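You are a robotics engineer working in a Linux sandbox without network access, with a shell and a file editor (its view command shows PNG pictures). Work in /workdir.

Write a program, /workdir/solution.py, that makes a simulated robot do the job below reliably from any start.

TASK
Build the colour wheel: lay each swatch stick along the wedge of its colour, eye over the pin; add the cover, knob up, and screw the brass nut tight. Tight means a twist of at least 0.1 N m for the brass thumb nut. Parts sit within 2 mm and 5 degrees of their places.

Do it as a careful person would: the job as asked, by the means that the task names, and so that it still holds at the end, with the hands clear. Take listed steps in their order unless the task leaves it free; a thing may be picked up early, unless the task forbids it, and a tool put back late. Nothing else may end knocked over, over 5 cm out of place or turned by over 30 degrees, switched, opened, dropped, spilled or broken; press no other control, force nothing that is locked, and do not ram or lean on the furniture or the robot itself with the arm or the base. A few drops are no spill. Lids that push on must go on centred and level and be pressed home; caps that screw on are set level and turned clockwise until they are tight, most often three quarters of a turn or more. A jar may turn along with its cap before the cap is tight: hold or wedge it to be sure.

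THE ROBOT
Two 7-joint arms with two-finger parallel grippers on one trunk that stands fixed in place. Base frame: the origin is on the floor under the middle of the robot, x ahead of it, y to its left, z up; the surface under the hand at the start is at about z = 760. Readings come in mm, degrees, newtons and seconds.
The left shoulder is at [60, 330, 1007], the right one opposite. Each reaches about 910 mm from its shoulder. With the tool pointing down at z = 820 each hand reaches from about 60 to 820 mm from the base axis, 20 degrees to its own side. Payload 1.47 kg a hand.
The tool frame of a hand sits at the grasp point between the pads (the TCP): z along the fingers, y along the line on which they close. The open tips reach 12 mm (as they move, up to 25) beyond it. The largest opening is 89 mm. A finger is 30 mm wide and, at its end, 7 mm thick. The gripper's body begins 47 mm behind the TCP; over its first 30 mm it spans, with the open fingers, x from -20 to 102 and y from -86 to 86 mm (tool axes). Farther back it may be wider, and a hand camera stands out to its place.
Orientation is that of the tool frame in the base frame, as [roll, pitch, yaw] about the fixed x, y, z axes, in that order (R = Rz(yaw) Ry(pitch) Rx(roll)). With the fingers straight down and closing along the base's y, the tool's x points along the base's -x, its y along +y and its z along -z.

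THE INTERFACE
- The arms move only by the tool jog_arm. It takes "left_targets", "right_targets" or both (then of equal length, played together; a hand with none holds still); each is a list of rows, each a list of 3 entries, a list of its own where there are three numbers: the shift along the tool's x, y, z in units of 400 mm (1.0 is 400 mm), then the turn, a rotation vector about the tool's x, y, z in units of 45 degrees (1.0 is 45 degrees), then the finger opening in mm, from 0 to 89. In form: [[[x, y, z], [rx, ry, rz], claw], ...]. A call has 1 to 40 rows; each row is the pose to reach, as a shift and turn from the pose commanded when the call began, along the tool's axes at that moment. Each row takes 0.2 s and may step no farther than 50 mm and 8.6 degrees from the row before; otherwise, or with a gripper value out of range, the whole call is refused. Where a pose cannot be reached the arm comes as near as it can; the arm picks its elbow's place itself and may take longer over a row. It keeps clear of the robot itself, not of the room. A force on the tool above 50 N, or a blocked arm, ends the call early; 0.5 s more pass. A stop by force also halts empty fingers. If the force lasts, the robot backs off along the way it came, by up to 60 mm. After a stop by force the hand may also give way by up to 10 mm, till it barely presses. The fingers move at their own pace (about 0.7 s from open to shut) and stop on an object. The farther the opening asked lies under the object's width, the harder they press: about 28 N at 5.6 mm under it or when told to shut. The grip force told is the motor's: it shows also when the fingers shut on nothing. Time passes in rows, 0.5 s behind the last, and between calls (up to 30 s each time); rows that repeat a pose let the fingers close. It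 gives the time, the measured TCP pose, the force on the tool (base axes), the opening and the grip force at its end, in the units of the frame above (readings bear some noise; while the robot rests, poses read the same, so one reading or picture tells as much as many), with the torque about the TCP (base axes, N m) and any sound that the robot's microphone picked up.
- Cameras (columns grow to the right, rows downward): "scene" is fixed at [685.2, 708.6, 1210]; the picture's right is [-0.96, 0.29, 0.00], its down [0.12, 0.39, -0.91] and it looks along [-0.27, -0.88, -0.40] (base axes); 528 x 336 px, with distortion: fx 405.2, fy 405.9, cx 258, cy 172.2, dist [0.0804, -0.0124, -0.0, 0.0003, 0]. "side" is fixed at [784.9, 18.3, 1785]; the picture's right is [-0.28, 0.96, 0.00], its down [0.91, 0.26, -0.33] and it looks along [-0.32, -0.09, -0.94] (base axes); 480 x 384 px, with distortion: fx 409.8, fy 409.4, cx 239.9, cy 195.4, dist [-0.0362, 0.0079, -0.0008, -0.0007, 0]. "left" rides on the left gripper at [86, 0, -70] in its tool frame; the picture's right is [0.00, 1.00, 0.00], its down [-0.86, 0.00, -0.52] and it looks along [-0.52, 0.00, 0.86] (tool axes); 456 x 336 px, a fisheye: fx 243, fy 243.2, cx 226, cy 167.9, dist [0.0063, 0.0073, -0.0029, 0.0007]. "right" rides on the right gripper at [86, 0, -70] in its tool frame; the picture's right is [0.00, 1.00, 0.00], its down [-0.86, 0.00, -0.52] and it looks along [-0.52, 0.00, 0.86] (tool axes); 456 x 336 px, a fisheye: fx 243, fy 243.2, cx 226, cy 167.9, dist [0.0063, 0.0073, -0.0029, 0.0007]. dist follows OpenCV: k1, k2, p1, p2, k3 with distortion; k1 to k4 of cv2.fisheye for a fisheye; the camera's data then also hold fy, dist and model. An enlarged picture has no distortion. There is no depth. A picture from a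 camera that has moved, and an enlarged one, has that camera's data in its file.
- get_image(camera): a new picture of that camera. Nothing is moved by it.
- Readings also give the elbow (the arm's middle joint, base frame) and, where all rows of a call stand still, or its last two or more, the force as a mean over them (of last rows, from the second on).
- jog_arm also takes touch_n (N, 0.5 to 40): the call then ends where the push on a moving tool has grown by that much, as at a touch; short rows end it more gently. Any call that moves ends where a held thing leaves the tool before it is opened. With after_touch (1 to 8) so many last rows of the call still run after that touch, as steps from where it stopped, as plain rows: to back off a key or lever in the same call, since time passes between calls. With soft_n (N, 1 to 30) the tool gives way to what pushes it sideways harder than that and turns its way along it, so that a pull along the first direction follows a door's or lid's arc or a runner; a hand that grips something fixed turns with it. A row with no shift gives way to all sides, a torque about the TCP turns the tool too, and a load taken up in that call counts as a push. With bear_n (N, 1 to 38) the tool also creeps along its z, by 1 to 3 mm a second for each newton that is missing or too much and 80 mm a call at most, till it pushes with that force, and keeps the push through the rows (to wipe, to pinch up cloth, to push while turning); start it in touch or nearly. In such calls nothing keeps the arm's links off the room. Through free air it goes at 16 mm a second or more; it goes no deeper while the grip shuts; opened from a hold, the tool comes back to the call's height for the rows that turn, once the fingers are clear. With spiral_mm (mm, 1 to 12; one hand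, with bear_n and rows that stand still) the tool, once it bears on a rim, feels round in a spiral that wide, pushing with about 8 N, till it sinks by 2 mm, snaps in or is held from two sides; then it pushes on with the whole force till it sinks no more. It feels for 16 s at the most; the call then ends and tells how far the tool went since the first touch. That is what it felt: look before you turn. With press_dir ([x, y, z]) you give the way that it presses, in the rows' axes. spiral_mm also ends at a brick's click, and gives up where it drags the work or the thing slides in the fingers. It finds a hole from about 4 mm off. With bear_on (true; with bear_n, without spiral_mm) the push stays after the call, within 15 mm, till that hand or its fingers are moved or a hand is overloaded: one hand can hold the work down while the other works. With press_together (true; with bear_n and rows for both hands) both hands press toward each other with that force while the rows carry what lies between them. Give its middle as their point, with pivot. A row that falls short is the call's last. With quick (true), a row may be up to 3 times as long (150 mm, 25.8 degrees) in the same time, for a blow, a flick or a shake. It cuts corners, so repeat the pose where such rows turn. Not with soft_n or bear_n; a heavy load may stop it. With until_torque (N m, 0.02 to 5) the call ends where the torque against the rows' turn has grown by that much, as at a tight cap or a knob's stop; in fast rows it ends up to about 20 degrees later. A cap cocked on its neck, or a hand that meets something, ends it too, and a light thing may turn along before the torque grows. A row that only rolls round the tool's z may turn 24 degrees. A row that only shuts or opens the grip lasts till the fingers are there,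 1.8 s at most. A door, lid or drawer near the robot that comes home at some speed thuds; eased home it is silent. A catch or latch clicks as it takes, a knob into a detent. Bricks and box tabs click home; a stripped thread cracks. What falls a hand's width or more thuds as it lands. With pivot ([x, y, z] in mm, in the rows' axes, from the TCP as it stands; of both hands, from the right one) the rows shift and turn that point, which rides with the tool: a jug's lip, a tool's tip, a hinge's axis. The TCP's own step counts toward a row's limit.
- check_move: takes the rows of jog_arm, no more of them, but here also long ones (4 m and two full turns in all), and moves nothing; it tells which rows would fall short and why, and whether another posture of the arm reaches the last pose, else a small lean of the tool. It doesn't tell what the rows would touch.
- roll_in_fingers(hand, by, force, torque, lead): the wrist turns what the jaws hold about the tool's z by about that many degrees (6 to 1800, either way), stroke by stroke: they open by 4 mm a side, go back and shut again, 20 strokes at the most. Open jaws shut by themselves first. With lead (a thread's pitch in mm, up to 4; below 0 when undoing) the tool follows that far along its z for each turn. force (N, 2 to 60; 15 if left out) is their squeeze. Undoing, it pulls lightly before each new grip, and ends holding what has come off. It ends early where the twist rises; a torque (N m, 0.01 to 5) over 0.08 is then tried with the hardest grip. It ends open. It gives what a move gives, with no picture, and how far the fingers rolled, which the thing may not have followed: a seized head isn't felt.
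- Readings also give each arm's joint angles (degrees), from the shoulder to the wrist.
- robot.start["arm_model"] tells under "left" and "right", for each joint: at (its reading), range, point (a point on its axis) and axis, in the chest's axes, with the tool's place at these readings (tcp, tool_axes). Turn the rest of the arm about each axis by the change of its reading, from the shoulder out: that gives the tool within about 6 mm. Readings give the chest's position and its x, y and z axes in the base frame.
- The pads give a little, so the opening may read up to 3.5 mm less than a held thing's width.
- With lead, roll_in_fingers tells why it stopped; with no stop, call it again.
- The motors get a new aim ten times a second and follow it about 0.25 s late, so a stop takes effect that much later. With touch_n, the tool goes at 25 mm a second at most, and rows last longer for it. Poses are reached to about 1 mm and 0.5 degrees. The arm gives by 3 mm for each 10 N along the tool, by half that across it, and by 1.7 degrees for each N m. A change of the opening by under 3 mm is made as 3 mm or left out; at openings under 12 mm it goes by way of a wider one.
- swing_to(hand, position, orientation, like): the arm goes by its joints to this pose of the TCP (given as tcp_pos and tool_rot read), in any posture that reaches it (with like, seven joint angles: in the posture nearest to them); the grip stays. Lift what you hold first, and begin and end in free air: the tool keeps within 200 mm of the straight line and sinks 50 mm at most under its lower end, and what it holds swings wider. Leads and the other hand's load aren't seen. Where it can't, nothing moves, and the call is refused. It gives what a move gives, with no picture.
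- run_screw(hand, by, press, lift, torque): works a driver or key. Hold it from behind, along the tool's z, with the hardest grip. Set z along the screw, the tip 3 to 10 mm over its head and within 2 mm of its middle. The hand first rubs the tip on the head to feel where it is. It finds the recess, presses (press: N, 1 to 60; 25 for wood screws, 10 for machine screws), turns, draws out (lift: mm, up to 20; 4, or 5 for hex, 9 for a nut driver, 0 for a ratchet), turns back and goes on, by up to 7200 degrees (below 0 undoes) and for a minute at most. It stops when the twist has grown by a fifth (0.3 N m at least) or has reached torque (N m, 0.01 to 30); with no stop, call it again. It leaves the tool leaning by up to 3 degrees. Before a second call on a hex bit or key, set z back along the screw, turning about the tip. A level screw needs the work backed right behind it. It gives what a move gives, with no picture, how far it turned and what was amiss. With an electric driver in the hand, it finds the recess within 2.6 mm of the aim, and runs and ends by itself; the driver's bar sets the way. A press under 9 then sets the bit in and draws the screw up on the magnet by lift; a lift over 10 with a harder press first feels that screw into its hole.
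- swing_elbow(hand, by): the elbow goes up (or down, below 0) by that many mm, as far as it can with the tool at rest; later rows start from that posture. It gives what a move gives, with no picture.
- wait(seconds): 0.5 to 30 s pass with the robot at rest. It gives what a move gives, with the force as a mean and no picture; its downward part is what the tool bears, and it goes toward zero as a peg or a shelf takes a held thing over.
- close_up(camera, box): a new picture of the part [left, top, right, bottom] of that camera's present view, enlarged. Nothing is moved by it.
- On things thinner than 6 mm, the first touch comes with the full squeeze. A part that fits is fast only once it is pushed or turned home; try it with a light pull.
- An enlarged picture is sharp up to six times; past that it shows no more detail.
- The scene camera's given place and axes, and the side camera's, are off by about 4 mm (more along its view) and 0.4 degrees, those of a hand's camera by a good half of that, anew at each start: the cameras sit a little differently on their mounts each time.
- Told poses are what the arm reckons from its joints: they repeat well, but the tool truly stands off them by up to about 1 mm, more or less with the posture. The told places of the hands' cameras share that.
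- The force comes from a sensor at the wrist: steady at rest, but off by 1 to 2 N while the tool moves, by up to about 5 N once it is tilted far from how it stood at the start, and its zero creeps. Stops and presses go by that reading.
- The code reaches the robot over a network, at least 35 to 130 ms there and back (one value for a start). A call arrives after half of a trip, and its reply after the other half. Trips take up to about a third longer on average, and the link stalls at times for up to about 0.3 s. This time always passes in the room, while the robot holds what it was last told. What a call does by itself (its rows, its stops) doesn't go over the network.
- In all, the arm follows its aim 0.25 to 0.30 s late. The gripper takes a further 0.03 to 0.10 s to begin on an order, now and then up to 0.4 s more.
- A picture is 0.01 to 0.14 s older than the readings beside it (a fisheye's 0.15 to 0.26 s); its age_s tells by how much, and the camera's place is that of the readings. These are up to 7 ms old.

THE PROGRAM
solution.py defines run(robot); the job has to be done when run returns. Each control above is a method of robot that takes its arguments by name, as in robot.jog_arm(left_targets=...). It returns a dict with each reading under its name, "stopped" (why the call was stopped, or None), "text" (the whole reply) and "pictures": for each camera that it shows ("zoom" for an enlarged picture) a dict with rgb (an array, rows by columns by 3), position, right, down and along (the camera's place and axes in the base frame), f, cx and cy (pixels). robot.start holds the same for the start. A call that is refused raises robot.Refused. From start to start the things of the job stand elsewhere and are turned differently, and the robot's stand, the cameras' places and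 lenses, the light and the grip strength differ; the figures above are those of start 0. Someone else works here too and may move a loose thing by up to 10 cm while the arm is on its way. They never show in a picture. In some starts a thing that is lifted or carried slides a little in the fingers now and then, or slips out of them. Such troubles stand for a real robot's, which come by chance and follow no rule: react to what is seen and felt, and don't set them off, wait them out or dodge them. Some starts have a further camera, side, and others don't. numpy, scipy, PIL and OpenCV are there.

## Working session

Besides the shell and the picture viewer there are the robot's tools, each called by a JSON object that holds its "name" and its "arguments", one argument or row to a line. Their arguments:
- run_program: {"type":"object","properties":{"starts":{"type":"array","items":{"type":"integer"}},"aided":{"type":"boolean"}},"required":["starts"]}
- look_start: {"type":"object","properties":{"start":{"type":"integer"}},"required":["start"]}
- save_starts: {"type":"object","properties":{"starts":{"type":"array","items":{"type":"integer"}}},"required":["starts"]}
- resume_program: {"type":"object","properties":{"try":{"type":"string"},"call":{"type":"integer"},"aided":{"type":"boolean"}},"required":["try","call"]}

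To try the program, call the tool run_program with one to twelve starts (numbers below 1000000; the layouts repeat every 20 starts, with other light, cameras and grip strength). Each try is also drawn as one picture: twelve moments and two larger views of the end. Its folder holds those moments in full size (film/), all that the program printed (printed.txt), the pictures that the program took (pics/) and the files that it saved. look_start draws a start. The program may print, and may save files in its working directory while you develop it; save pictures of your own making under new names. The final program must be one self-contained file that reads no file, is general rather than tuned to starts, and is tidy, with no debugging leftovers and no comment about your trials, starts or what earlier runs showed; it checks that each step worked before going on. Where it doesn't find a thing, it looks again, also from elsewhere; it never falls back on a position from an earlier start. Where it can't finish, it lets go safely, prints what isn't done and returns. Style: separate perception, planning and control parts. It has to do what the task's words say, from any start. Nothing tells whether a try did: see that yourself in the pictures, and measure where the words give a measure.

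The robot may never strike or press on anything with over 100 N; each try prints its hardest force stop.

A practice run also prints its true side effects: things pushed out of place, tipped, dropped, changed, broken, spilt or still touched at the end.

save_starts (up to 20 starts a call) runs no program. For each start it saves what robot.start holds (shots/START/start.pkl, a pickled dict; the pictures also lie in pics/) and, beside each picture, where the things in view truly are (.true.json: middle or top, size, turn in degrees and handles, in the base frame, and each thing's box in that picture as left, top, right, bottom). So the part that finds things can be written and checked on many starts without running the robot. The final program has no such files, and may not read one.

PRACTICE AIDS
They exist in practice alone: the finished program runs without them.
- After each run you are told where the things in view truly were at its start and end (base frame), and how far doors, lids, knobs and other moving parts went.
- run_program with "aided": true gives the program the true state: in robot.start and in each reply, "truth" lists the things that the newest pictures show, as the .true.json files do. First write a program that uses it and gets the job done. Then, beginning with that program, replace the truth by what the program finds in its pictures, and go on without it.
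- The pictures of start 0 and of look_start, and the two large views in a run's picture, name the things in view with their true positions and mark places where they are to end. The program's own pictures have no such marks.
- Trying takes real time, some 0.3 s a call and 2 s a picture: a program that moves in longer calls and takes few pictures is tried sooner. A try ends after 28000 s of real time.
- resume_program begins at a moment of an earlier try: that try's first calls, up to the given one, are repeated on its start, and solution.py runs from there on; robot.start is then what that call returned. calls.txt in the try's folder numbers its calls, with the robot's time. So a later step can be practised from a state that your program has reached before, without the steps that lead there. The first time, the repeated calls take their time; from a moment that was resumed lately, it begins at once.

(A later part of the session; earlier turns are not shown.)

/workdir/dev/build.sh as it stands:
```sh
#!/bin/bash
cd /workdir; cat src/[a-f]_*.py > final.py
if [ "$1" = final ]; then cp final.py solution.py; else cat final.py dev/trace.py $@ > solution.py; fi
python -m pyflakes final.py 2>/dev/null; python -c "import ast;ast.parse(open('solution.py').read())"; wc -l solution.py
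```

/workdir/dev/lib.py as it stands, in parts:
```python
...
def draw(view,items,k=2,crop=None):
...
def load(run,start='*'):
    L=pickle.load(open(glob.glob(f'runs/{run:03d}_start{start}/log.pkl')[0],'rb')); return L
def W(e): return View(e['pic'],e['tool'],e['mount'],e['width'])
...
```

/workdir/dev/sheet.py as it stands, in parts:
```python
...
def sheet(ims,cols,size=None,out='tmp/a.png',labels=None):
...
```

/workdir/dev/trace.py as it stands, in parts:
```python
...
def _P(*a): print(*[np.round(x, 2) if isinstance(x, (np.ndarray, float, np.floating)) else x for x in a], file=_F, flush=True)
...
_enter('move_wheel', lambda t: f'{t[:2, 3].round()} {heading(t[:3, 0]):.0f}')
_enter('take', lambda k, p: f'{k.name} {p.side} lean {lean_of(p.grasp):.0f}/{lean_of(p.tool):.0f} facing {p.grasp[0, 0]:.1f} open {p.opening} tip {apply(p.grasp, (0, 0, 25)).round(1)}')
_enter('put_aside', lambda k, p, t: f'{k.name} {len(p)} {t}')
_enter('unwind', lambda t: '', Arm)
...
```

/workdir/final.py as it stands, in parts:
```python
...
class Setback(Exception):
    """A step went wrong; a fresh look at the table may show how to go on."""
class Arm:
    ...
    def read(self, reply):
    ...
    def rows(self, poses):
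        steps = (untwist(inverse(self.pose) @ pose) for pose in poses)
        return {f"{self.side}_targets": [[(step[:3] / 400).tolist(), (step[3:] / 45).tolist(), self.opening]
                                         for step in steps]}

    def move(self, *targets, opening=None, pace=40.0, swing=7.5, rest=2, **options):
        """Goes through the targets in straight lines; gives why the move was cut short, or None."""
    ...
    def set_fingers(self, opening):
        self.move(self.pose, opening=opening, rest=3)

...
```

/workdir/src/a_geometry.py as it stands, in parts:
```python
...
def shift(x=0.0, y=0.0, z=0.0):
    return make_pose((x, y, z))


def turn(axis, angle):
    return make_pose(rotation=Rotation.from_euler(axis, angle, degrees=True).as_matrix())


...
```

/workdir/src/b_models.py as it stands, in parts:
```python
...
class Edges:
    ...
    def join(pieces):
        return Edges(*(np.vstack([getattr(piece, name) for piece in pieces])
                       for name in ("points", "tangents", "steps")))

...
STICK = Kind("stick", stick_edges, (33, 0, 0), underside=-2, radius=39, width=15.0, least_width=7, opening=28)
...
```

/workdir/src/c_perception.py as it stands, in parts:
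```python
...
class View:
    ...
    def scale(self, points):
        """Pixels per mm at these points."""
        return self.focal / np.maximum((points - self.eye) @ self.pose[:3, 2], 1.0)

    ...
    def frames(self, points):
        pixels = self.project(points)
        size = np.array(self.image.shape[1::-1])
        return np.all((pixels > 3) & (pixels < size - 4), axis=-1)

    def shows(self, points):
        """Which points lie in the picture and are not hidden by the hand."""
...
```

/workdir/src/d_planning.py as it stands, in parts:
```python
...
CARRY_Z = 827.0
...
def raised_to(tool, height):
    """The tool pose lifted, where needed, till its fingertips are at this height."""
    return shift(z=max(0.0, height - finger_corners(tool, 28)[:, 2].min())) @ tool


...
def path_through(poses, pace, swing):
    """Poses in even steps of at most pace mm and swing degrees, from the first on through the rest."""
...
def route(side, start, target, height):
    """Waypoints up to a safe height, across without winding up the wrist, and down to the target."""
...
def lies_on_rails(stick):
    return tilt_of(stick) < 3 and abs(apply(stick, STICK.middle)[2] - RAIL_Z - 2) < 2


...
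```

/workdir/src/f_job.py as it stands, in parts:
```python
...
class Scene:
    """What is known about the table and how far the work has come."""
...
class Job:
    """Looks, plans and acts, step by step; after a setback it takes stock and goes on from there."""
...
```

View /workdir/tmp/a.png

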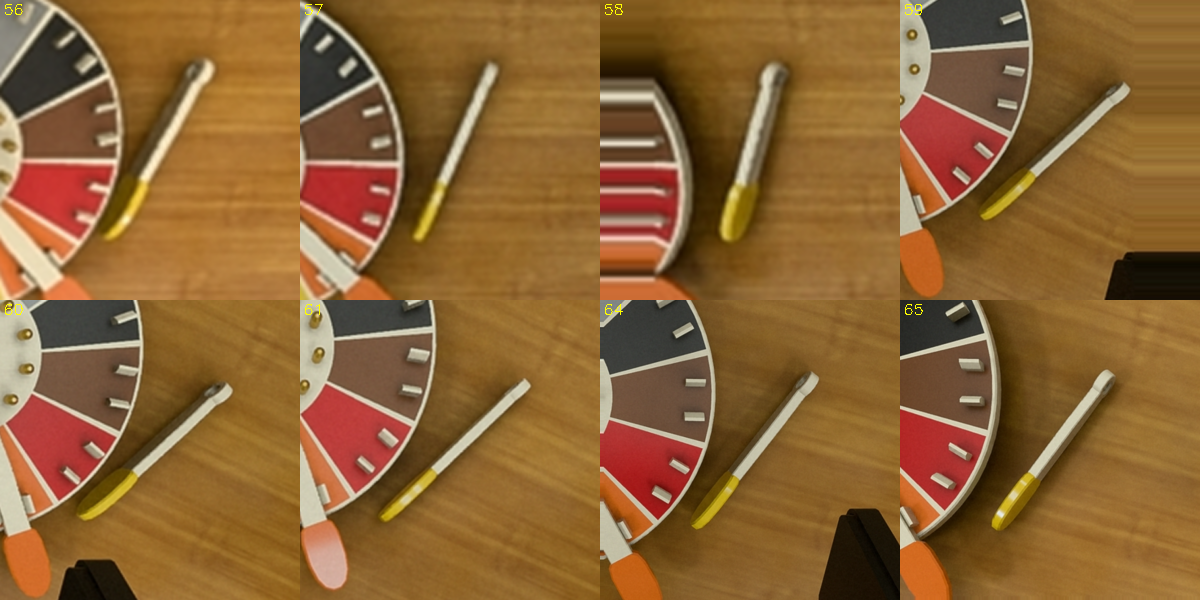

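```bash
cd /workdir && cat > dev/inj2.py <<'E'

# ---- development only: drop things on purpose, one at a time, to practise the recovery ----
class _Abort(Exception): pass
_take0, _carry0, _onw0, _work0 = Job.take, Job.carry, Scene.is_on_wheel, Job.work_on_sticks
_DROPS = dict(stick=[0.6, 8], cover=[1.0, 1], nut=[1.0, 2])
_S = dict(fresh=None, since=0, n=0)
def _take(self, kind, pick):
    self._kind = kind.name; self._stray = kind is STICK and not lies_on_rails(pick.part)
    r = _take0(self, kind, pick)
    if _S['fresh'] is not None: _P('   RECOVERED after', self.robot.n - _S['since'], 'calls'); _S['fresh'] = None
    return r
def _onw(self, points):
    return _onw0(self, points) or (_S['fresh'] is not None and np.hypot(*(np.mean(points, axis=0) - _S['fresh'])[:2]) < 140)
def _stock(f):
    def g(self):
        if _S['fresh'] is not None and self.robot.n - _S['since'] > 330 or self.robot.n > 1500: raise _Abort()
        return f(self)
    return g
def _carry(self, tool):
    if not hasattr(self, '_rng'): self._rng = np.random.default_rng(int(self.robot.start['pictures']['left']['rgb'].sum()) + 1)
    rng, d = self._rng, _DROPS[self._kind]
    aside = any(f.name == 'put_aside' for f in traceback.extract_stack())
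    if d[1] > 0 and not aside and rng.random() < d[0]:
        d[1] -= 1; arm = self.arm
        path = path_through([arm.pose, *route(arm.side, arm.pose, raised_to(tool, CARRY_Z), CARRY_Z)], 30, 7.5)
        n = min(len(path), max(1, int(round(len(path) * rng.uniform(0.1, 1.05)))))
        arm.move(*path[:n], pace=31, swing=7.6, rest=0)
        arm.move(shift(z=4) @ arm.pose @ turn('y', -rng.uniform(0, 14)) @ turn('x', rng.uniform(-4, 4)), rest=0)
        ahead = shift(*(path[min(n + 1, len(path) - 1)][:3, 3] - path[n - 1][:3, 3])) @ arm.pose
        arm.move(ahead, opening=45, pace=25); arm.set_fingers(0)
        _P('   INJECT drop', self._kind, n, len(path), arm.fingertips)
        _S.update(fresh=arm.fingertips, since=self.robot.n); self.stalled = -1
        raise Setback('dropped for practice')
    _carry0(self, tool)
Job.take, Job.carry, Scene.is_on_wheel, Job.take_stock = _take, _carry, _onw, _stock(Job.take_stock)
Job.PATIENCE = 5
_attempt0 = Job.attempt
def _attempt(self, *steps):
    import io, contextlib
    with contextlib.redirect_stdout(io.StringIO()): _attempt0(self, *steps)
Job.attempt = _attempt
_run1 = _run
def _run(robot):
    try: _run1(robot)
    except _Abort: print('aborted'); _P('ABORT')
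E
sed -i "s/_enter('put_aside'/_enter('make_room')\n_enter('put_aside'/" dev/trace.py
sed -i "s/open {p.opening} tip/open {p.opening:.0f} cost {p.cost:.0f} tip/" dev/trace.py
dev/build.sh dev/inj2.py
```

```text
2139 solution.py
```

{"name": "run_program", "arguments": {
  "starts": [40,42,43,47,50,52,53,55],
  "aided": true
}}

```text
start 40: the program ran to its end; ended at 3326 s after 1345 calls; force stops 0; side effects: none; picture: runs/021_start40/film.png
truly, at the start (base frame, mm): colour wheel base middle [537.0, -112.0, 787.0], turned 164.0 degrees; red swatch stick middle [544.0, -444.0, 778.0], turned 172.0 degrees; orange swatch stick middle [600.0, 146.0, 778.0], turned 174.0 degrees; yellow swatch stick middle [560.0, -325.0, 778.0], turned 172.0 degrees; green swatch stick middle [593.0, 67.0, 778.0], turned 174.0 degrees; teal swatch stick middle [532.0, -523.0, 778.0], turned 172.0 degrees; blue swatch stick middle [608.0, 226.0, 778.0], turned 174.0 degrees; purple swatch stick middle [549.0, -404.0, 778.0], turned 172.0 degrees; pink swatch stick middle [589.0, 27.0, 778.0], turned 174.0 degrees; white swatch stick middle [604.0, 186.0, 778.0], turned 174.0 degrees; grey swatch stick middle [538.0, -484.0, 778.0], turned 172.0 degrees; black swatch stick middle [596.0, 107.0, 778.0], turned 174.0 degrees; brown swatch stick middle [555.0, -365.0, 778.0], turned 172.0 degrees; round hub cover middle [703.0, -22.0, 775.0], turned -38.0 degrees; brass thumb nut middle [632.0, -272.0, 767.0], turned 170.0 degrees; left colour wheel parts board middle [628.0, 124.0, 768.0], turned -96.0 degrees
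truly, at the end (base frame, mm): colour wheel base middle [721.0, -142.0, 787.0], turned -7.0 degrees; red swatch stick middle [587.0, -352.0, 780.0], turned -171.0 degrees; orange swatch stick middle [756.0, -96.0, 782.0], turned 53.0 degrees; yellow swatch stick middle [774.0, -120.0, 782.0], turned 23.0 degrees; green swatch stick middle [778.0, -149.0, 782.0], turned -7.0 degrees; teal swatch stick middle [636.0, -241.0, 762.0], turned 118.0 degrees; blue swatch stick middle [743.0, -195.0, 782.0], turned -67.0 degrees; purple swatch stick middle [714.0, -199.0, 782.0], turned -97.0 degrees; pink swatch stick middle [686.0, -187.0, 782.0], turned -127.0 degrees; white swatch stick middle [668.0, -164.0, 782.0], turned -158.0 degrees; grey swatch stick middle [665.0, -135.0, 782.0], turned 173.0 degrees; black swatch stick middle [675.0, -107.0, 782.0], turned 143.0 degrees; brown swatch stick middle [699.0, -89.0, 782.0], turned 112.0 degrees; round hub cover middle [703.0, -22.0, 775.0], turned -38.0 degrees; brass thumb nut middle [628.0, -277.0, 767.0], turned 173.0 degrees; right colour wheel parts board middle [575.0, -428.0, 768.0], turned -98.0 degrees
truly, parts that move: sanding bit turns from 0 (shut) to 360 (open) degrees: -0 at the start, -0 to -0 on the way, -0 at the end; electric nail file switch turns from -12 (shut) to 12 (open) degrees: -12 at the start, -12 to -12 on the way, -12 at the end; liner brush bristles turns from -65 (shut) to 65 (open) degrees: 0.1 at the start, 0.1 to 0.1 on the way, 0.1 at the end
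Not done: the red stick is not laid.
Not done: the teal stick is not laid.
Not done: the cover is not on.
Not done: the nut is not tight.

start 42: the program ran to its end; ended at 2035 s after 871 calls; force stops 0; side effects: none; picture: runs/021_start42/film.png
truly, at the start (base frame, mm): colour wheel base middle [625.0, -205.0, 787.0], turned 129.0 degrees; red swatch stick middle [538.0, -466.0, 778.0], turned -178.0 degrees; orange swatch stick middle [540.0, 75.0, 778.0], turned -177.0 degrees; yellow swatch stick middle [533.0, -346.0, 778.0], turned -178.0 degrees; green swatch stick middle [545.0, -5.0, 778.0], turned -177.0 degrees; teal swatch stick middle [541.0, -546.0, 778.0], turned -178.0 degrees; blue swatch stick middle [536.0, 155.0, 778.0], turned -177.0 degrees; purple swatch stick middle [536.0, -426.0, 778.0], turned -178.0 degrees; pink swatch stick middle [547.0, -45.0, 778.0], turned -177.0 degrees; white swatch stick middle [538.0, 115.0, 778.0], turned -177.0 degrees; grey swatch stick middle [539.0, -506.0, 778.0], turned -178.0 degrees; black swatch stick middle [543.0, 35.0, 778.0], turned -177.0 degrees; brown swatch stick middle [534.0, -386.0, 778.0], turned -178.0 degrees; round hub cover middle [655.0, 151.0, 777.0], turned -142.0 degrees; brass thumb nut middle [638.0, -459.0, 774.0], turned -100.0 degrees; left colour wheel parts board middle [571.0, 56.0, 768.0], turned -87.0 degrees
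truly, at the end (base frame, mm): colour wheel base middle [625.0, -205.0, 787.0], turned 136.0 degrees; red swatch stick middle [586.0, -246.0, 782.0], turned -134.0 degrees; orange swatch stick middle [570.0, -221.0, 782.0], turned -164.0 degrees; yellow swatch stick middle [570.0, -191.0, 782.0], turned 167.0 degrees; green swatch stick middle [584.0, -165.0, 782.0], turned 136.0 degrees; teal swatch stick middle [609.0, -150.0, 782.0], turned 107.0 degrees; blue swatch stick middle [639.0, -149.0, 782.0], turned 77.0 degrees; purple swatch stick middle [664.0, -164.0, 782.0], turned 47.0 degrees; pink swatch stick middle [680.0, -189.0, 782.0], turned 17.0 degrees; white swatch stick middle [681.0, -218.0, 782.0], turned -13.0 degrees; grey swatch stick middle [667.0, -244.0, 782.0], turned -44.0 degrees; black swatch stick middle [641.0, -260.0, 782.0], turned -74.0 degrees; brown swatch stick middle [612.0, -260.0, 782.0], turned -104.0 degrees; round hub cover middle [626.0, -205.0, 793.0], turned 129.0 degrees; brass thumb nut middle [625.0, -205.0, 809.0], turned -134.0 degrees; right colour wheel parts board middle [566.0, -445.0, 768.0], turned -88.0 degrees
truly, parts that move: electric nail file switch turns from -12 (shut) to 12 (open) degrees: -12 at the start, -12 to -12 on the way, -12 at the end

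start 43: the program ran to its end; ended at 1144 s after 429 calls; force stops 0; side effects: none; picture: runs/021_start43/film.png
truly, at the start (base frame, mm): colour wheel base middle [706.0, -100.0, 787.0], turned -42.0 degrees; red swatch stick middle [684.0, -389.0, 778.0], turned 177.0 degrees; orange swatch stick middle [668.0, 214.0, 778.0], turned -170.0 degrees; yellow swatch stick middle [689.0, -269.0, 778.0], turned 177.0 degrees; green swatch stick middle [682.0, 135.0, 778.0], turned -170.0 degrees; teal swatch stick middle [680.0, -469.0, 778.0], turned 177.0 degrees; blue swatch stick middle [654.0, 293.0, 778.0], turned -170.0 degrees; purple swatch stick middle [685.0, -349.0, 778.0], turned 177.0 degrees; pink swatch stick middle [689.0, 96.0, 778.0], turned -170.0 degrees; white swatch stick middle [661.0, 254.0, 778.0], turned -170.0 degrees; grey swatch stick middle [682.0, -429.0, 778.0], turned 177.0 degrees; black swatch stick middle [675.0, 175.0, 778.0], turned -170.0 degrees; brown swatch stick middle [687.0, -309.0, 778.0], turned 177.0 degrees; round hub cover middle [763.0, 261.0, 777.0], turned -26.0 degrees; brass thumb nut middle [753.0, -496.0, 774.0], turned -22.0 degrees; left colour wheel parts board middle [701.0, 200.0, 768.0], turned -80.0 degrees
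truly, at the end (base frame, mm): colour wheel base middle [712.0, -65.0, 787.0], turned -42.0 degrees; red swatch stick middle [684.0, -389.0, 778.0], turned 177.0 degrees; orange swatch stick middle [668.0, 214.0, 778.0], turned -170.0 degrees; yellow swatch stick middle [692.0, -271.0, 778.0], turned -180.0 degrees; green swatch stick middle [682.0, 135.0, 778.0], turned -170.0 degrees; teal swatch stick middle [680.0, -469.0, 778.0], turned 177.0 degrees; blue swatch stick middle [654.0, 293.0, 778.0], turned -170.0 degrees; purple swatch stick middle [673.0, -108.0, 782.0], turned -132.0 degrees; pink swatch stick middle [657.0, -83.0, 782.0], turned -162.0 degrees; white swatch stick middle [655.0, -53.0, 782.0], turned 168.0 degrees; grey swatch stick middle [669.0, -27.0, 782.0], turned 138.0 degrees; black swatch stick middle [649.0, 158.0, 775.0], turned -114.0 degrees; brown swatch stick middle [687.0, -309.0, 778.0], turned 177.0 degrees; round hub cover middle [763.0, 261.0, 777.0], turned -26.0 degrees; brass thumb nut middle [753.0, -496.0, 774.0], turned -22.0 degrees; right colour wheel parts board middle [714.0, -370.0, 768.0], turned -93.0 degrees
truly, parts that move: sanding bit turns from 0 (shut) to 360 (open) degrees: -0 at the start, -0 to -0 on the way, -0 at the end; right table drawer slides from 0 (shut) to 300 (open) mm: 0 at the start, 0 to 0 on the way, 0 at the end; electric nail file switch turns from -12 (shut) to 12 (open) degrees: -12 at the start, -12 to -12 on the way, -12 at the end
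Not done: the red stick is not laid.
Not done: the orange stick is not laid.
Not done: the yellow stick is not laid.
Not done: the green stick is not laid.
Not done: the teal stick is not laid.
Not done: the blue stick is not laid.
Not done: the black stick is not laid.
Not done: the brown stick is not laid.
Not done: the cover is not on.
Not done: the nut is not tight.

start 47: the program ran to its end; ended at 3603 s after 1575 calls; force stops 0; side effects: none; picture: runs/021_start47/film.png
truly, at the start (base frame, mm): colour wheel base middle [580.0, -66.0, 787.0], turned -69.0 degrees; red swatch stick middle [572.0, -347.0, 778.0], turned -174.0 degrees; orange swatch stick middle [571.0, 229.0, 778.0], turned -172.0 degrees; yellow swatch stick middle [559.0, -228.0, 778.0], turned -174.0 degrees; green swatch stick middle [582.0, 149.0, 778.0], turned -172.0 degrees; teal swatch stick middle [581.0, -427.0, 778.0], turned -174.0 degrees; blue swatch stick middle [560.0, 308.0, 778.0], turned -172.0 degrees; purple swatch stick middle [568.0, -308.0, 778.0], turned -174.0 degrees; pink swatch stick middle [587.0, 110.0, 778.0], turned -172.0 degrees; white swatch stick middle [566.0, 268.0, 778.0], turned -172.0 degrees; grey swatch stick middle [576.0, -387.0, 778.0], turned -174.0 degrees; black swatch stick middle [576.0, 189.0, 778.0], turned -172.0 degrees; brown swatch stick middle [563.0, -268.0, 778.0], turned -174.0 degrees; round hub cover middle [688.0, 129.0, 777.0], turned 146.0 degrees; brass thumb nut middle [664.0, -212.0, 774.0], turned -134.0 degrees; left colour wheel parts board middle [603.0, 213.0, 768.0], turned -82.0 degrees
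truly, at the end (base frame, mm): colour wheel base middle [596.0, -48.0, 787.0], turned -69.0 degrees; red swatch stick middle [649.0, -27.0, 782.0], turned 21.0 degrees; orange swatch stick middle [652.0, -57.0, 782.0], turned -9.0 degrees; yellow swatch stick middle [640.0, -84.0, 782.0], turned -39.0 degrees; green swatch stick middle [616.0, -101.0, 782.0], turned -69.0 degrees; teal swatch stick middle [587.0, -104.0, 782.0], turned -99.0 degrees; blue swatch stick middle [560.0, -93.0, 782.0], turned -129.0 degrees; purple swatch stick middle [542.0, -69.0, 782.0], turned -159.0 degrees; pink swatch stick middle [539.0, -39.0, 782.0], turned 171.0 degrees; white swatch stick middle [551.0, -12.0, 782.0], turned 141.0 degrees; grey swatch stick middle [574.0, 5.0, 782.0], turned 112.0 degrees; black swatch stick middle [604.0, 9.0, 782.0], turned 81.0 degrees; brown swatch stick middle [631.0, -3.0, 782.0], turned 51.0 degrees; round hub cover middle [595.0, -48.0, 793.0], turned 126.0 degrees; brass thumb nut middle [515.0, -160.0, 773.0], turned -166.0 degrees; practice nail with the gold peg middle [795.0, 87.0, 784.0], turned -85.0 degrees
truly, parts that move: right table drawer slides from 0 (shut) to 300 (open) mm: 0 at the start, 0 to 0 on the way, 0 at the end; sanding bit turns from 0 (shut) to 360 (open) degrees: -0 at the start, -0 to -0 on the way, -0 at the end; electric nail file switch turns from -12 (shut) to 12 (open) degrees: -12 at the start, -12 to -12 on the way, -12 at the end
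aborted

start 50: the program ran to its end; ended at 3748 s after 1518 calls; force stops 0; side effects: swatch pink on the floor; picture: runs/021_start50/film.png
truly, at the start (base frame, mm): colour wheel base middle [713.0, -103.0, 787.0], turned -47.0 degrees; red swatch stick middle [642.0, -403.0, 778.0], turned 173.0 degrees; orange swatch stick middle [692.0, 206.0, 778.0], turned 165.0 degrees; yellow swatch stick middle [657.0, -284.0, 778.0], turned 173.0 degrees; green swatch stick middle [671.0, 128.0, 778.0], turned 165.0 degrees; teal swatch stick middle [632.0, -483.0, 778.0], turned 173.0 degrees; blue swatch stick middle [714.0, 283.0, 778.0], turned 165.0 degrees; purple swatch stick middle [647.0, -364.0, 778.0], turned 173.0 degrees; pink swatch stick middle [661.0, 90.0, 778.0], turned 165.0 degrees; white swatch stick middle [703.0, 244.0, 778.0], turned 165.0 degrees; grey swatch stick middle [637.0, -443.0, 778.0], turned 173.0 degrees; black swatch stick middle [682.0, 167.0, 778.0], turned 165.0 degrees; brown swatch stick middle [652.0, -324.0, 778.0], turned 173.0 degrees; round hub cover middle [792.0, 104.0, 776.0], turned -106.0 degrees; brass thumb nut middle [799.0, -348.0, 767.0], turned -58.0 degrees
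truly, at the end (base frame, mm): colour wheel base middle [679.0, -12.0, 787.0], turned 24.0 degrees; red swatch stick middle [656.0, 41.0, 782.0], turned 114.0 degrees; orange swatch stick middle [685.0, 45.0, 782.0], turned 84.0 degrees; yellow swatch stick middle [713.0, 34.0, 782.0], turned 54.0 degrees; green swatch stick middle [732.0, 11.0, 782.0], turned 24.0 degrees; teal swatch stick middle [736.0, -18.0, 782.0], turned -6.0 degrees; blue swatch stick middle [726.0, -46.0, 782.0], turned -36.0 degrees; purple swatch stick middle [702.0, -65.0, 782.0], turned -66.0 degrees; pink swatch stick middle [217.0, 118.0, 2.0], turned -92.0 degrees; white swatch stick middle [645.0, -58.0, 782.0], turned -126.0 degrees; grey swatch stick middle [626.0, -35.0, 782.0], turned -156.0 degrees; black swatch stick middle [622.0, -5.0, 782.0], turned 173.0 degrees; brown swatch stick middle [632.0, 22.0, 782.0], turned 144.0 degrees; round hub cover middle [792.0, 104.0, 776.0], turned -106.0 degrees; brass thumb nut middle [799.0, -348.0, 767.0], turned -58.0 degrees; right colour wheel parts board middle [674.0, -387.0, 768.0], turned -97.0 degrees
truly, parts that move: sanding bit turns from 0 (shut) to 360 (open) degrees: -0 at the start, -0 to -0 on the way, -0 at the end; electric nail file switch turns from -12 (shut) to 12 (open) degrees: -12 at the start, -12 to -12 on the way, -12 at the end; right table drawer slides from 0 (shut) to 300 (open) mm: 0 at the start, 0 to 0 on the way, 0 at the end
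aborted

start 52: the program ran to its end; ended at 3521 s after 1424 calls; force stops 0; side effects: none; picture: runs/021_start52/film.png
truly, at the start (base frame, mm): colour wheel base middle [623.0, -147.0, 787.0], turned 102.0 degrees; red swatch stick middle [625.0, -471.0, 778.0], turned -173.0 degrees; orange swatch stick middle [626.0, 136.0, 778.0], turned 172.0 degrees; yellow swatch stick middle [611.0, -352.0, 778.0], turned -173.0 degrees; green swatch stick middle [614.0, 57.0, 778.0], turned 172.0 degrees; teal swatch stick middle [635.0, -551.0, 778.0], turned -173.0 degrees; blue swatch stick middle [637.0, 215.0, 778.0], turned 172.0 degrees; purple swatch stick middle [620.0, -431.0, 778.0], turned -173.0 degrees; pink swatch stick middle [608.0, 17.0, 778.0], turned 172.0 degrees; white swatch stick middle [632.0, 175.0, 778.0], turned 172.0 degrees; grey swatch stick middle [630.0, -511.0, 778.0], turned -173.0 degrees; black swatch stick middle [620.0, 96.0, 778.0], turned 172.0 degrees; brown swatch stick middle [616.0, -392.0, 778.0], turned -173.0 degrees; round hub cover middle [755.0, 88.0, 774.0], turned 4.0 degrees; brass thumb nut middle [703.0, -488.0, 774.0], turned 73.0 degrees; left colour wheel parts board middle [652.0, 112.0, 768.0], turned -98.0 degrees
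truly, at the end (base frame, mm): colour wheel base middle [698.0, -106.0, 787.0], turned -128.0 degrees; red swatch stick middle [743.0, -141.0, 782.0], turned -38.0 degrees; orange swatch stick middle [719.0, -158.0, 782.0], turned -69.0 degrees; yellow swatch stick middle [690.0, -162.0, 782.0], turned -98.0 degrees; green swatch stick middle [745.0, -250.0, 762.0], turned -93.0 degrees; teal swatch stick middle [579.0, -221.0, 762.0], turned -168.0 degrees; blue swatch stick middle [637.0, 215.0, 778.0], turned 172.0 degrees; purple swatch stick middle [660.0, -174.0, 762.0], turned 118.0 degrees; pink swatch stick middle [608.0, 17.0, 778.0], turned 172.0 degrees; white swatch stick middle [632.0, 175.0, 778.0], turned 172.0 degrees; grey swatch stick middle [734.0, -61.0, 782.0], turned 51.0 degrees; black swatch stick middle [705.0, -109.0, 787.0], turned 26.0 degrees; brown swatch stick middle [755.0, -114.0, 782.0], turned -8.0 degrees; round hub cover middle [755.0, 88.0, 774.0], turned 4.0 degrees; brass thumb nut middle [703.0, -488.0, 774.0], turned 73.0 degrees; right colour wheel parts board middle [652.0, -448.0, 768.0], turned -83.0 degrees
truly, parts that move: electric nail file switch turns from -12 (shut) to 12 (open) degrees: -12 at the start, -12 to -12 on the way, -12 at the end; sanding bit turns from 0 (shut) to 360 (open) degrees: -0 at the start, -0 to -0 on the way, -0 at the end
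aborted

start 53: the program ran to its end; ended at 699 s after 242 calls; force stops 0; side effects: none; picture: runs/021_start53/film.png
truly, at the start (base frame, mm): colour wheel base middle [582.0, -13.0, 787.0], turned -67.0 degrees; red swatch stick middle [565.0, -311.0, 778.0], turned 177.0 degrees; orange swatch stick middle [568.0, 314.0, 778.0], turned 167.0 degrees; yellow swatch stick middle [572.0, -191.0, 778.0], turned 177.0 degrees; green swatch stick middle [550.0, 236.0, 778.0], turned 167.0 degrees; teal swatch stick middle [560.0, -391.0, 778.0], turned 177.0 degrees; blue swatch stick middle [586.0, 392.0, 778.0], turned 167.0 degrees; purple swatch stick middle [567.0, -271.0, 778.0], turned 177.0 degrees; pink swatch stick middle [541.0, 197.0, 778.0], turned 167.0 degrees; white swatch stick middle [577.0, 353.0, 778.0], turned 167.0 degrees; grey swatch stick middle [563.0, -351.0, 778.0], turned 177.0 degrees; black swatch stick middle [559.0, 275.0, 778.0], turned 167.0 degrees; brown swatch stick middle [570.0, -231.0, 778.0], turned 177.0 degrees; round hub cover middle [658.0, 152.0, 776.0], turned 163.0 degrees; brass thumb nut middle [681.0, -267.0, 774.0], turned -90.0 degrees; right colour wheel parts board middle [595.0, -293.0, 768.0], turned -93.0 degrees
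truly, at the end (base frame, mm): colour wheel base middle [602.0, -48.0, 787.0], turned -67.0 degrees; red swatch stick middle [565.0, -311.0, 778.0], turned 177.0 degrees; orange swatch stick middle [568.0, 314.0, 778.0], turned 167.0 degrees; yellow swatch stick middle [572.0, -191.0, 778.0], turned 177.0 degrees; green swatch stick middle [550.0, 236.0, 778.0], turned 167.0 degrees; teal swatch stick middle [560.0, -391.0, 778.0], turned 177.0 degrees; blue swatch stick middle [586.0, 392.0, 778.0], turned 167.0 degrees; purple swatch stick middle [550.0, -70.0, 782.0], turned -156.0 degrees; pink swatch stick middle [552.0, -49.0, 785.0], turned -140.0 degrees; white swatch stick middle [577.0, 353.0, 778.0], turned 167.0 degrees; grey swatch stick middle [563.0, -351.0, 778.0], turned 177.0 degrees; black swatch stick middle [559.0, 275.0, 778.0], turned 167.0 degrees; brown swatch stick middle [570.0, -231.0, 778.0], turned 177.0 degrees; round hub cover middle [658.0, 152.0, 776.0], turned 163.0 degrees; brass thumb nut middle [681.0, -267.0, 774.0], turned -90.0 degrees; left colour wheel parts board middle [592.0, 288.0, 768.0], turned -103.0 degrees
Not done: the red stick is not laid.
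Not done: the orange stick is not laid.
Not done: the yellow stick is not laid.
Not done: the green stick is not laid.
Not done: the teal stick is not laid.
Not done: the blue stick is not laid.
Not done: the pink stick is not laid.
Not done: the white stick is not laid.
Not done: the grey stick is not laid.
Not done: the black stick is not laid.
Not done: the brown stick is not laid.
Not done: the cover is not on.
Not done: the nut is not tight.

start 55: the program ran to its end; ended at 1363 s after 542 calls; force stops 0; side effects: none; picture: runs/021_start55/film.png
truly, at the start (base frame, mm): colour wheel base middle [532.0, -89.0, 787.0], turned -99.0 degrees; red swatch stick middle [486.0, -393.0, 778.0], turned 176.0 degrees; orange swatch stick middle [482.0, 200.0, 778.0], turned -179.0 degrees; yellow swatch stick middle [494.0, -273.0, 778.0], turned 176.0 degrees; green swatch stick middle [483.0, 120.0, 778.0], turned -179.0 degrees; teal swatch stick middle [481.0, -473.0, 778.0], turned 176.0 degrees; blue swatch stick middle [481.0, 280.0, 778.0], turned -179.0 degrees; purple swatch stick middle [489.0, -353.0, 778.0], turned 176.0 degrees; pink swatch stick middle [484.0, 80.0, 778.0], turned -179.0 degrees; white swatch stick middle [482.0, 240.0, 778.0], turned -179.0 degrees; grey swatch stick middle [484.0, -433.0, 778.0], turned 176.0 degrees; black swatch stick middle [483.0, 160.0, 778.0], turned -179.0 degrees; brown swatch stick middle [491.0, -313.0, 778.0], turned 176.0 degrees; round hub cover middle [590.0, 64.0, 777.0], turned -83.0 degrees; brass thumb nut middle [612.0, -304.0, 772.0], turned -24.0 degrees; left colour wheel parts board middle [512.0, 181.0, 768.0], turned -89.0 degrees
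truly, at the end (base frame, mm): colour wheel base middle [534.0, -90.0, 787.0], turned 94.0 degrees; red swatch stick middle [470.0, -145.0, 775.0], turned -158.0 degrees; orange swatch stick middle [482.0, 200.0, 778.0], turned -179.0 degrees; yellow swatch stick middle [494.0, -273.0, 778.0], turned 176.0 degrees; green swatch stick middle [529.0, -33.0, 782.0], turned 94.0 degrees; teal swatch stick middle [559.0, -39.0, 782.0], turned 63.0 degrees; blue swatch stick middle [581.0, -58.0, 782.0], turned 34.0 degrees; purple swatch stick middle [591.0, -86.0, 782.0], turned 4.0 degrees; pink swatch stick middle [585.0, -115.0, 782.0], turned -26.0 degrees; white swatch stick middle [566.0, -138.0, 782.0], turned -56.0 degrees; grey swatch stick middle [484.0, -433.0, 778.0], turned 176.0 degrees; black swatch stick middle [483.0, 160.0, 778.0], turned -179.0 degrees; brown swatch stick middle [460.0, -132.0, 775.0], turned -160.0 degrees; round hub cover middle [590.0, 64.0, 777.0], turned -83.0 degrees; brass thumb nut middle [612.0, -304.0, 772.0], turned -24.0 degrees; right colour wheel parts board middle [517.0, -375.0, 768.0], turned -94.0 degrees
truly, parts that move: electric nail file switch turns from -12 (shut) to 12 (open) degrees: -12 at the start, -12 to -12 on the way, -12 at the end
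Not done: the red stick is not laid.
Not done: the orange stick is not laid.
Not done: the yellow stick is not laid.
Not done: the grey stick is not laid.
Not done: the black stick is not laid.
Not done: the brown stick is not laid.
Not done: the cover is not on.
Not done: the nut is not tight.
```

```bash
cd /workdir && cat > dev/drops.py <<'E'
import sys,glob,re,ast,math
run=sys.argv[1]; pat=sys.argv[2] if len(sys.argv)>2 else '*'; allrows=len(sys.argv)>3
tot=ok=0
for d in sorted(glob.glob(f'runs/{run}_start{pat}')):
    print('==',d); cur=None; odd={}; rows=[]
    for ln,l in enumerate(open(d+'/trace.txt')):
        l=l.strip()
        if l.startswith('INJECT'):
            cur=dict(kind=l.split()[2],ev=[],pose=None,ln=ln+1); rows.append(cur)
        elif l.startswith('truth odd'):
            new=ast.literal_eval(l[10:])
            if cur and cur['pose'] is None:
                b=new['base'][0]
                ch=[(k,v) for k,v in new.items() if k!='base' and (k not in odd or math.dist(v[0],odd[k][0])>4)]
                cur['pose']=' '.join('%s r%.0f z%.0f t%d'%(k,math.hypot(v[0][0]-b[0],v[0][1]-b[1]),v[0][2],v[2]) for k,v in ch) or 'rails/seat'
            odd=new
        elif cur is not None:
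            m=re.match(r'#\d+ take (\w+) \w+ lean (\S+) facing (\S+) open (\d+) cost (\d+) tip \[\s*(\S+)',l)
            if m and not(m[2]=='15/15'): cur['ev'].append(f'T({m[2]},u{float(m[6]):.0f},c{m[5]})')
            elif l.startswith('SETBACK') and 'practice' not in l: cur['ev'].append('!'+re.sub(r"\['.*",'',l[8:]).replace('the ','')[:34].strip())
            elif re.match(r'#\d+ (put_aside|search_further|bring_wheel)',l): cur['ev'].append(l.split()[1][:5])
            elif l.startswith('RECOVERED'): cur['ev'].append('OK')
            elif l.startswith('ABORT'): cur['ev'].append('ABORT')
    for r in rows:
        clean=not any(e.startswith('!') or e=='ABORT' for e in r['ev']); tot+=1; ok+=clean
        if allrows or not clean: print('  L%d'%r['ln'],r['pose'],':',' '.join(r['ev'])[:330])
print(ok,'clean of',tot)
E
python dev/drops.py 021 '*' all
```

```text
== runs/021_start40
  L17 yellow r77 z762 t0 : bring T(0/0,u60,c139) OK
  L87 yellow r87 z762 t0 : bring T(0/0,u60,c139) OK
  L156 yellow r102 z762 t0 : T(0/0,u60,c139) OK
  L183 yellow r154 z762 t0 : T(0/0,u60,c139) OK
  L208 yellow r76 z762 t0 : put_a T(0/0,u-12,c164) !fingers met something beside stick put_a T(0/0,u-12,c164) OK
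  L302 red r232 z778 t18 : searc put_a T(10/0,u49,c221) !stick is not in fingers searc T(0/0,u60,c139) OK
  L421 yellow r90 z762 t0 : searc bring searc searc T(0/0,u60,c139) OK
  L561 orange r82 z776 t22 teal r130 z762 t180 : searc put_a T(-7/15,u-12,c168) OK searc T(0/0,u60,c139) put_a T(0/0,u20,c136) !fingers met something beside stick searc put_a !no hand can take stick from where put_a !no hand can take stick from where searc put_a !no hand can take stick from where put_a !no hand can take stick from where put_a !no hand can take stick from where
== runs/021_start42
  L17 orange r199 z776 t11 : T(-12/-0,u66,c134) OK T(15/16,u56,c0) T(15/16,u56,c0)
  L75 yellow r134 z768 t171 : put_a T(38/30,u27,c169) OK
  L123 brown r165 z770 t0 : put_a !no hand can take stick from where T(20/20,u66,c169) OK
  L192 green r190 z776 t171 : T(18/10,u50,c164) OK
  L222 green r86 z762 t0 : put_a T(0/0,u-12,c164) OK T(0/0,u60,c139)
  L275 yellow r48 z787 t173 : searc T(-0/0,u66,c178) OK T(0/0,u60,c139)
  L334 yellow r58 z782 t180 green r236 z762 t180 : put_a T(0/0,u28,c135) OK T(0/0,u60,c139)
  L378 green r81 z777 t24 : T(-13/9,u66,c145) OK T(20/7,u-8,c24)
  L563 yellow r58 z782 t180 cover r119 z774 t9 : T(0/9,u0,c11) OK T(0/1,u-0,c5)
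  L607 cover r0 z793 t0 nut r164 z774 t0 : T(0/1,u-0,c5) OK
  L633 nut r133 z774 t0 : T(0/0,u0,c4) OK
== runs/021_start43
  L22 pink r128 z762 t180 : T(0/0,u66,c156) OK
  L47 pink r141 z762 t0 : put_a OK T(0/0,u60,c139)
  L122 pink r98 z762 t180 : bring T(0/0,u60,c139) OK T(15/16,u56,c0)
  L215 pink r58 z782 t180 black r232 z775 t13 : put_a !no hand can take stick from where put_a !no hand can take stick from where put_a !no hand can take stick from where searc put_a !no hand can take stick from where put_a !no hand can take stick from where
== runs/021_start47
  L16 purple r84 z762 t0 : put_a T(0/0,u-12,c164) OK
  L60 pink r138 z768 t10 : T(-9/0,u66,c134) OK
  L87 pink r88 z762 t180 : bring put_a T(0/0,u28,c134) OK
  L175 teal r96 z762 t0 : T(0/0,u60,c139) OK
  L207 teal r83 z776 t22 : bring put_a T(0/0,u28,c134) OK T(0/0,u60,c139)
  L307 teal r84 z774 t139 : T(-11/5,u66,c139) !stick is not in fingers searc OK
  L386 green r65 z782 t180 : searc put_a T(9/10,u-12,c155) OK searc T(22/22,u56,c45) T(-3/-0,u60,c140) T(0/0,u60,c139) T(0/0,u60,c139)
  L605 red r122 z762 t180 green r58 z782 t180 teal r102 z762 t180 pink r58 z782 t180 black r88 z775 t20 : put_a T(10/30,u21,c171) OK put_a T(0/0,u28,c134) bring T(0/0,u60,c139) T(0/0,u60,c139) T(0/0,u60,c139) bring T(0/0,u0,c1)
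  L851 red r58 z782 t180 green r58 z782 t180 teal r58 z782 t180 pink r58 z782 t180 cover r172 z777 t0 : T(0/0,u0,c0) OK T(0/-0,u-0,c5)
  L893 cover r1 z793 t0 nut r136 z767 t0 : T(0/-0,u0,c13) OK
  L918 nut r57 z790 t163 : put_a T(-110/53,u-5,c363) OK searc !nut is not in sight searc !nut is not in sight ABORT
== runs/021_start50
  L16 pink r80 z776 t25 : T(-11/11,u61,c144) OK !stick has shifted too far in finge T(-11/11,u61,c144)
  L94 pink r72 z762 t180 : bring T(0/0,u60,c139) OK
  L153 pink r121 z762 t180 : T(0/0,u60,c139) OK
  L182 pink r480 z2 t0 : searc OK
  L208 purple r92 z762 t180 : searc T(0/0,u60,c139) OK
  L278 purple r58 z782 t180 grey r279 z762 t0 : searc put_a T(29/30,u17,c171) OK searc T(15/16,u56,c0)
  L373 teal r431 z777 t11 : searc put_a T(-6/5,u-12,c151) OK searc T(0/0,u60,c139)
  L485 teal r183 z762 t180 : searc put_a T(0/0,u28,c134) !fingers met something beside stick searc put_a T(0/0,u66,c139) OK searc T(0/0,u60,c139) !teal stick does not go over its pi searc T(15/16,u56,c0) T(15/16,u56,c0) T(22/22,u56,c45) T(0/0,u60,c139) T(15/16,u56,c0) put_a T(0/0,u-12,c164) searc T(0/0,u60,c139) T(0/0,u60,c139) !a stick is not in sight sear
== runs/021_start52
  L62 black r7 z787 t90 : searc OK T(15/16,u56,c0)
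  L129 green r123 z762 t0 : searc put_a T(0/0,u20,c145) OK put_a !no hand can take stick from where put_a !no hand can take stick from where searc
  L272 teal r140 z762 t0 black r8 z787 t90 : searc T(0/0,u60,c139) OK
  L324 teal r100 z762 t0 : searc bring searc searc T(0/0,u66,c139) OK
  L462 teal r81 z762 t0 : searc bring searc searc T(0/0,u60,c139) OK
  L608 teal r99 z762 t0 : searc put_a T(0/0,u20,c151) OK searc
  L720 purple r78 z762 t180 : bring searc put_a !no hand can take stick from where searc bring searc put_a !no hand can take stick from where bring searc put_a !no hand can take stick from where ABORT
== runs/021_start53
  L30 pink r92 z762 t0 : bring T(0/0,u60,c139) OK
  L91 pink r50 z785 t19 : put_a !no hand can take stick from where put_a !no hand can take stick from where put_a !no hand can take stick from where put_a !no hand can take stick from where put_a !no hand can take stick from where
== runs/021_start55
  L58 green r91 z762 t0 : put_a T(0/0,u-12,c164) OK
  L107 pink r105 z762 t0 : T(0/0,u66,c156) OK
  L135 pink r84 z776 t21 : T(-12/10,u61,c144) OK T(0/0,u60,c139) !right arm was stopped: stopped in T(0/0,u60,c139)
  L214 green r111 z762 t180 : T(0/0,u60,c139) OK
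  L293 green r57 z782 t180 brown r93 z762 t180 : T(0/0,u60,c139) OK T(15/16,u56,c0)
  L339 red r84 z775 t157 brown r85 z775 t159 : searc put_a !left arm was stopped: pose is out !left arm was stopped: pose is out !left arm was stopped: pose is out !left arm was stopped: pose is out !left arm was stopped: pose is out
43 clean of 57
```

```bash
cd /workdir && sed -n '339,420p' runs/021_start55/trace.txt | grep -v -E '^ +v[0-9]+ (wheel|stick sup 0.[0-6])' | cut -c1-250 | head -44
```

```text
   INJECT drop stick 9 12 [453.93 -95.92 834.98]
   SETBACK dropped for practice ['lay_sticks', 'work_on_sticks', 'lay_stick', '_carry']
#421 let_go 
     grip 0.0 F [-0.5 -0.2  0.3]
     hand right [453.21 -95.5  874.49] [ -0.8  -5.9  34.3 138.1  -8.   35.8  37.6]
#424 take_stock 
#433 inspect_wheel 
   inspected: missing ['red', 'orange', 'yellow', 'grey', 'black', 'brown'] False False
     v137 stick sup 0.72 106 [ 499.42 -133.8   785.4 ] yaw -157.91 tilt 19.94
     v137 stick sup 0.74 106 [ 487.92 -119.65  800.49] yaw -158.72 tilt 26.08
#440 measure_stick 
#441 unwind 
#445 unwind 
     v138+ stick sup 0.71 212 [ 489.5  -121.98  788.09] yaw -160.07 tilt 21.21
     v138 stick sup 0.72 106 [ 490.39 -122.59  785.34] yaw -160.31 tilt 19.58
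     v138+ stick sup 0.71 212 [ 489.51 -122.    788.07] yaw -160.1 tilt 21.18
#448 measure_stick 
#449 unwind 
#453 unwind 
     v140+ stick sup 0.6 212 [ 498.66 -133.92  786.37] yaw -157.91 tilt 20.25
     v140 stick sup 0.74 106 [ 489.26 -121.61  788.22] yaw -159.78 tilt 21.38
     v140+ stick sup 0.58 212 [ 498.67 -133.96  786.35] yaw -157.97 tilt 20.23
     v140+ stick sup 0.73 212 [ 489.51 -121.83  786.67] yaw -159.89 tilt 20.6
   sticks 5 False {'orange': (518, 201, 778, 87), 'black': (518, 161, 778, 156), 'yellow': (527, -276, 778, 152), 'grey': (517, -435, 778, 114), 'brown': (490, -122, 788, 94)}
#456 search_further 
#457 unwind 
#467 unwind 
#471 unwind 
#486 unwind 
#490 unwind 
     v137 stick sup 0.72 106 [ 499.42 -133.8   785.4 ] yaw -157.91 tilt 19.94
     v137 stick sup 0.74 106 [ 487.92 -119.65  800.49] yaw -158.72 tilt 26.08
     v151 stick sup 0.78 106 [ 490.73 -126.43  778.75] yaw -162.19 tilt 17.7
     v153 stick sup 0.79 106 [ 496.26 -133.66  791.98] yaw -156.85 tilt 26.66
     v153 stick sup 0.7 106 [ 486.12 -122.08  795.09] yaw -159.27 tilt 29.0
     v154 stick sup 0.8 106 [ 498.08 -135.16  796.41] yaw -158.43 tilt 24.7
     v154 stick sup 0.79 106 [ 489.35 -123.44  795.43] yaw -160.47 tilt 23.97
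     v154 stick sup 0.91 85 [ 527.52 -273.77  781.49] yaw 177.58 tilt 3.34
#493 measure_stick 
#494 unwind 
#498 unwind 
     v155+ stick sup 0.72 212 [ 527.67 -275.48  778.05] yaw 176.23 tilt 0.38
     v155 stick sup 0.84 106 [ 527.73 -275.43  778.18] yaw 176.23 tilt 0.13
     v155+ stick sup 0.72 212 [ 527.67 -275.48  778.06] yaw 176.23 tilt 0.24
```

```bash
cd /workdir && python - <<'E'
exec(open('dev/lib.py').read())
ims=[];lab=[]
def last(run,st,P,r=70,lo=1.5,k=-1):
    L=load(run,st); P=np.array(P,float)
    idx=[i for i,e in enumerate(L) if W(e).shows(P[None])[0] and W(e).scale(P)>lo and W(e).frames(P+np.array([[40,40,0],[-40,-40,0]])).all()]
    i=idx[k]; ims.append(draw(W(L[i]),[],k=2,crop=(P,r))); lab.append(f'{st} v{i}')
last(21,40,(636,-250,765)); last(21,40,(587,-352,780)); last(21,43,(649,158,775)); last(21,52,(700,-106,785))
last(21,52,(660,-174,762),110); last(21,53,(560,-49,785)); last(21,55,(470,-140,775)); last(21,47,(515,-160,773),50)
sheet(ims,4,380,labels=lab)
E
```

```text
(no output)
```

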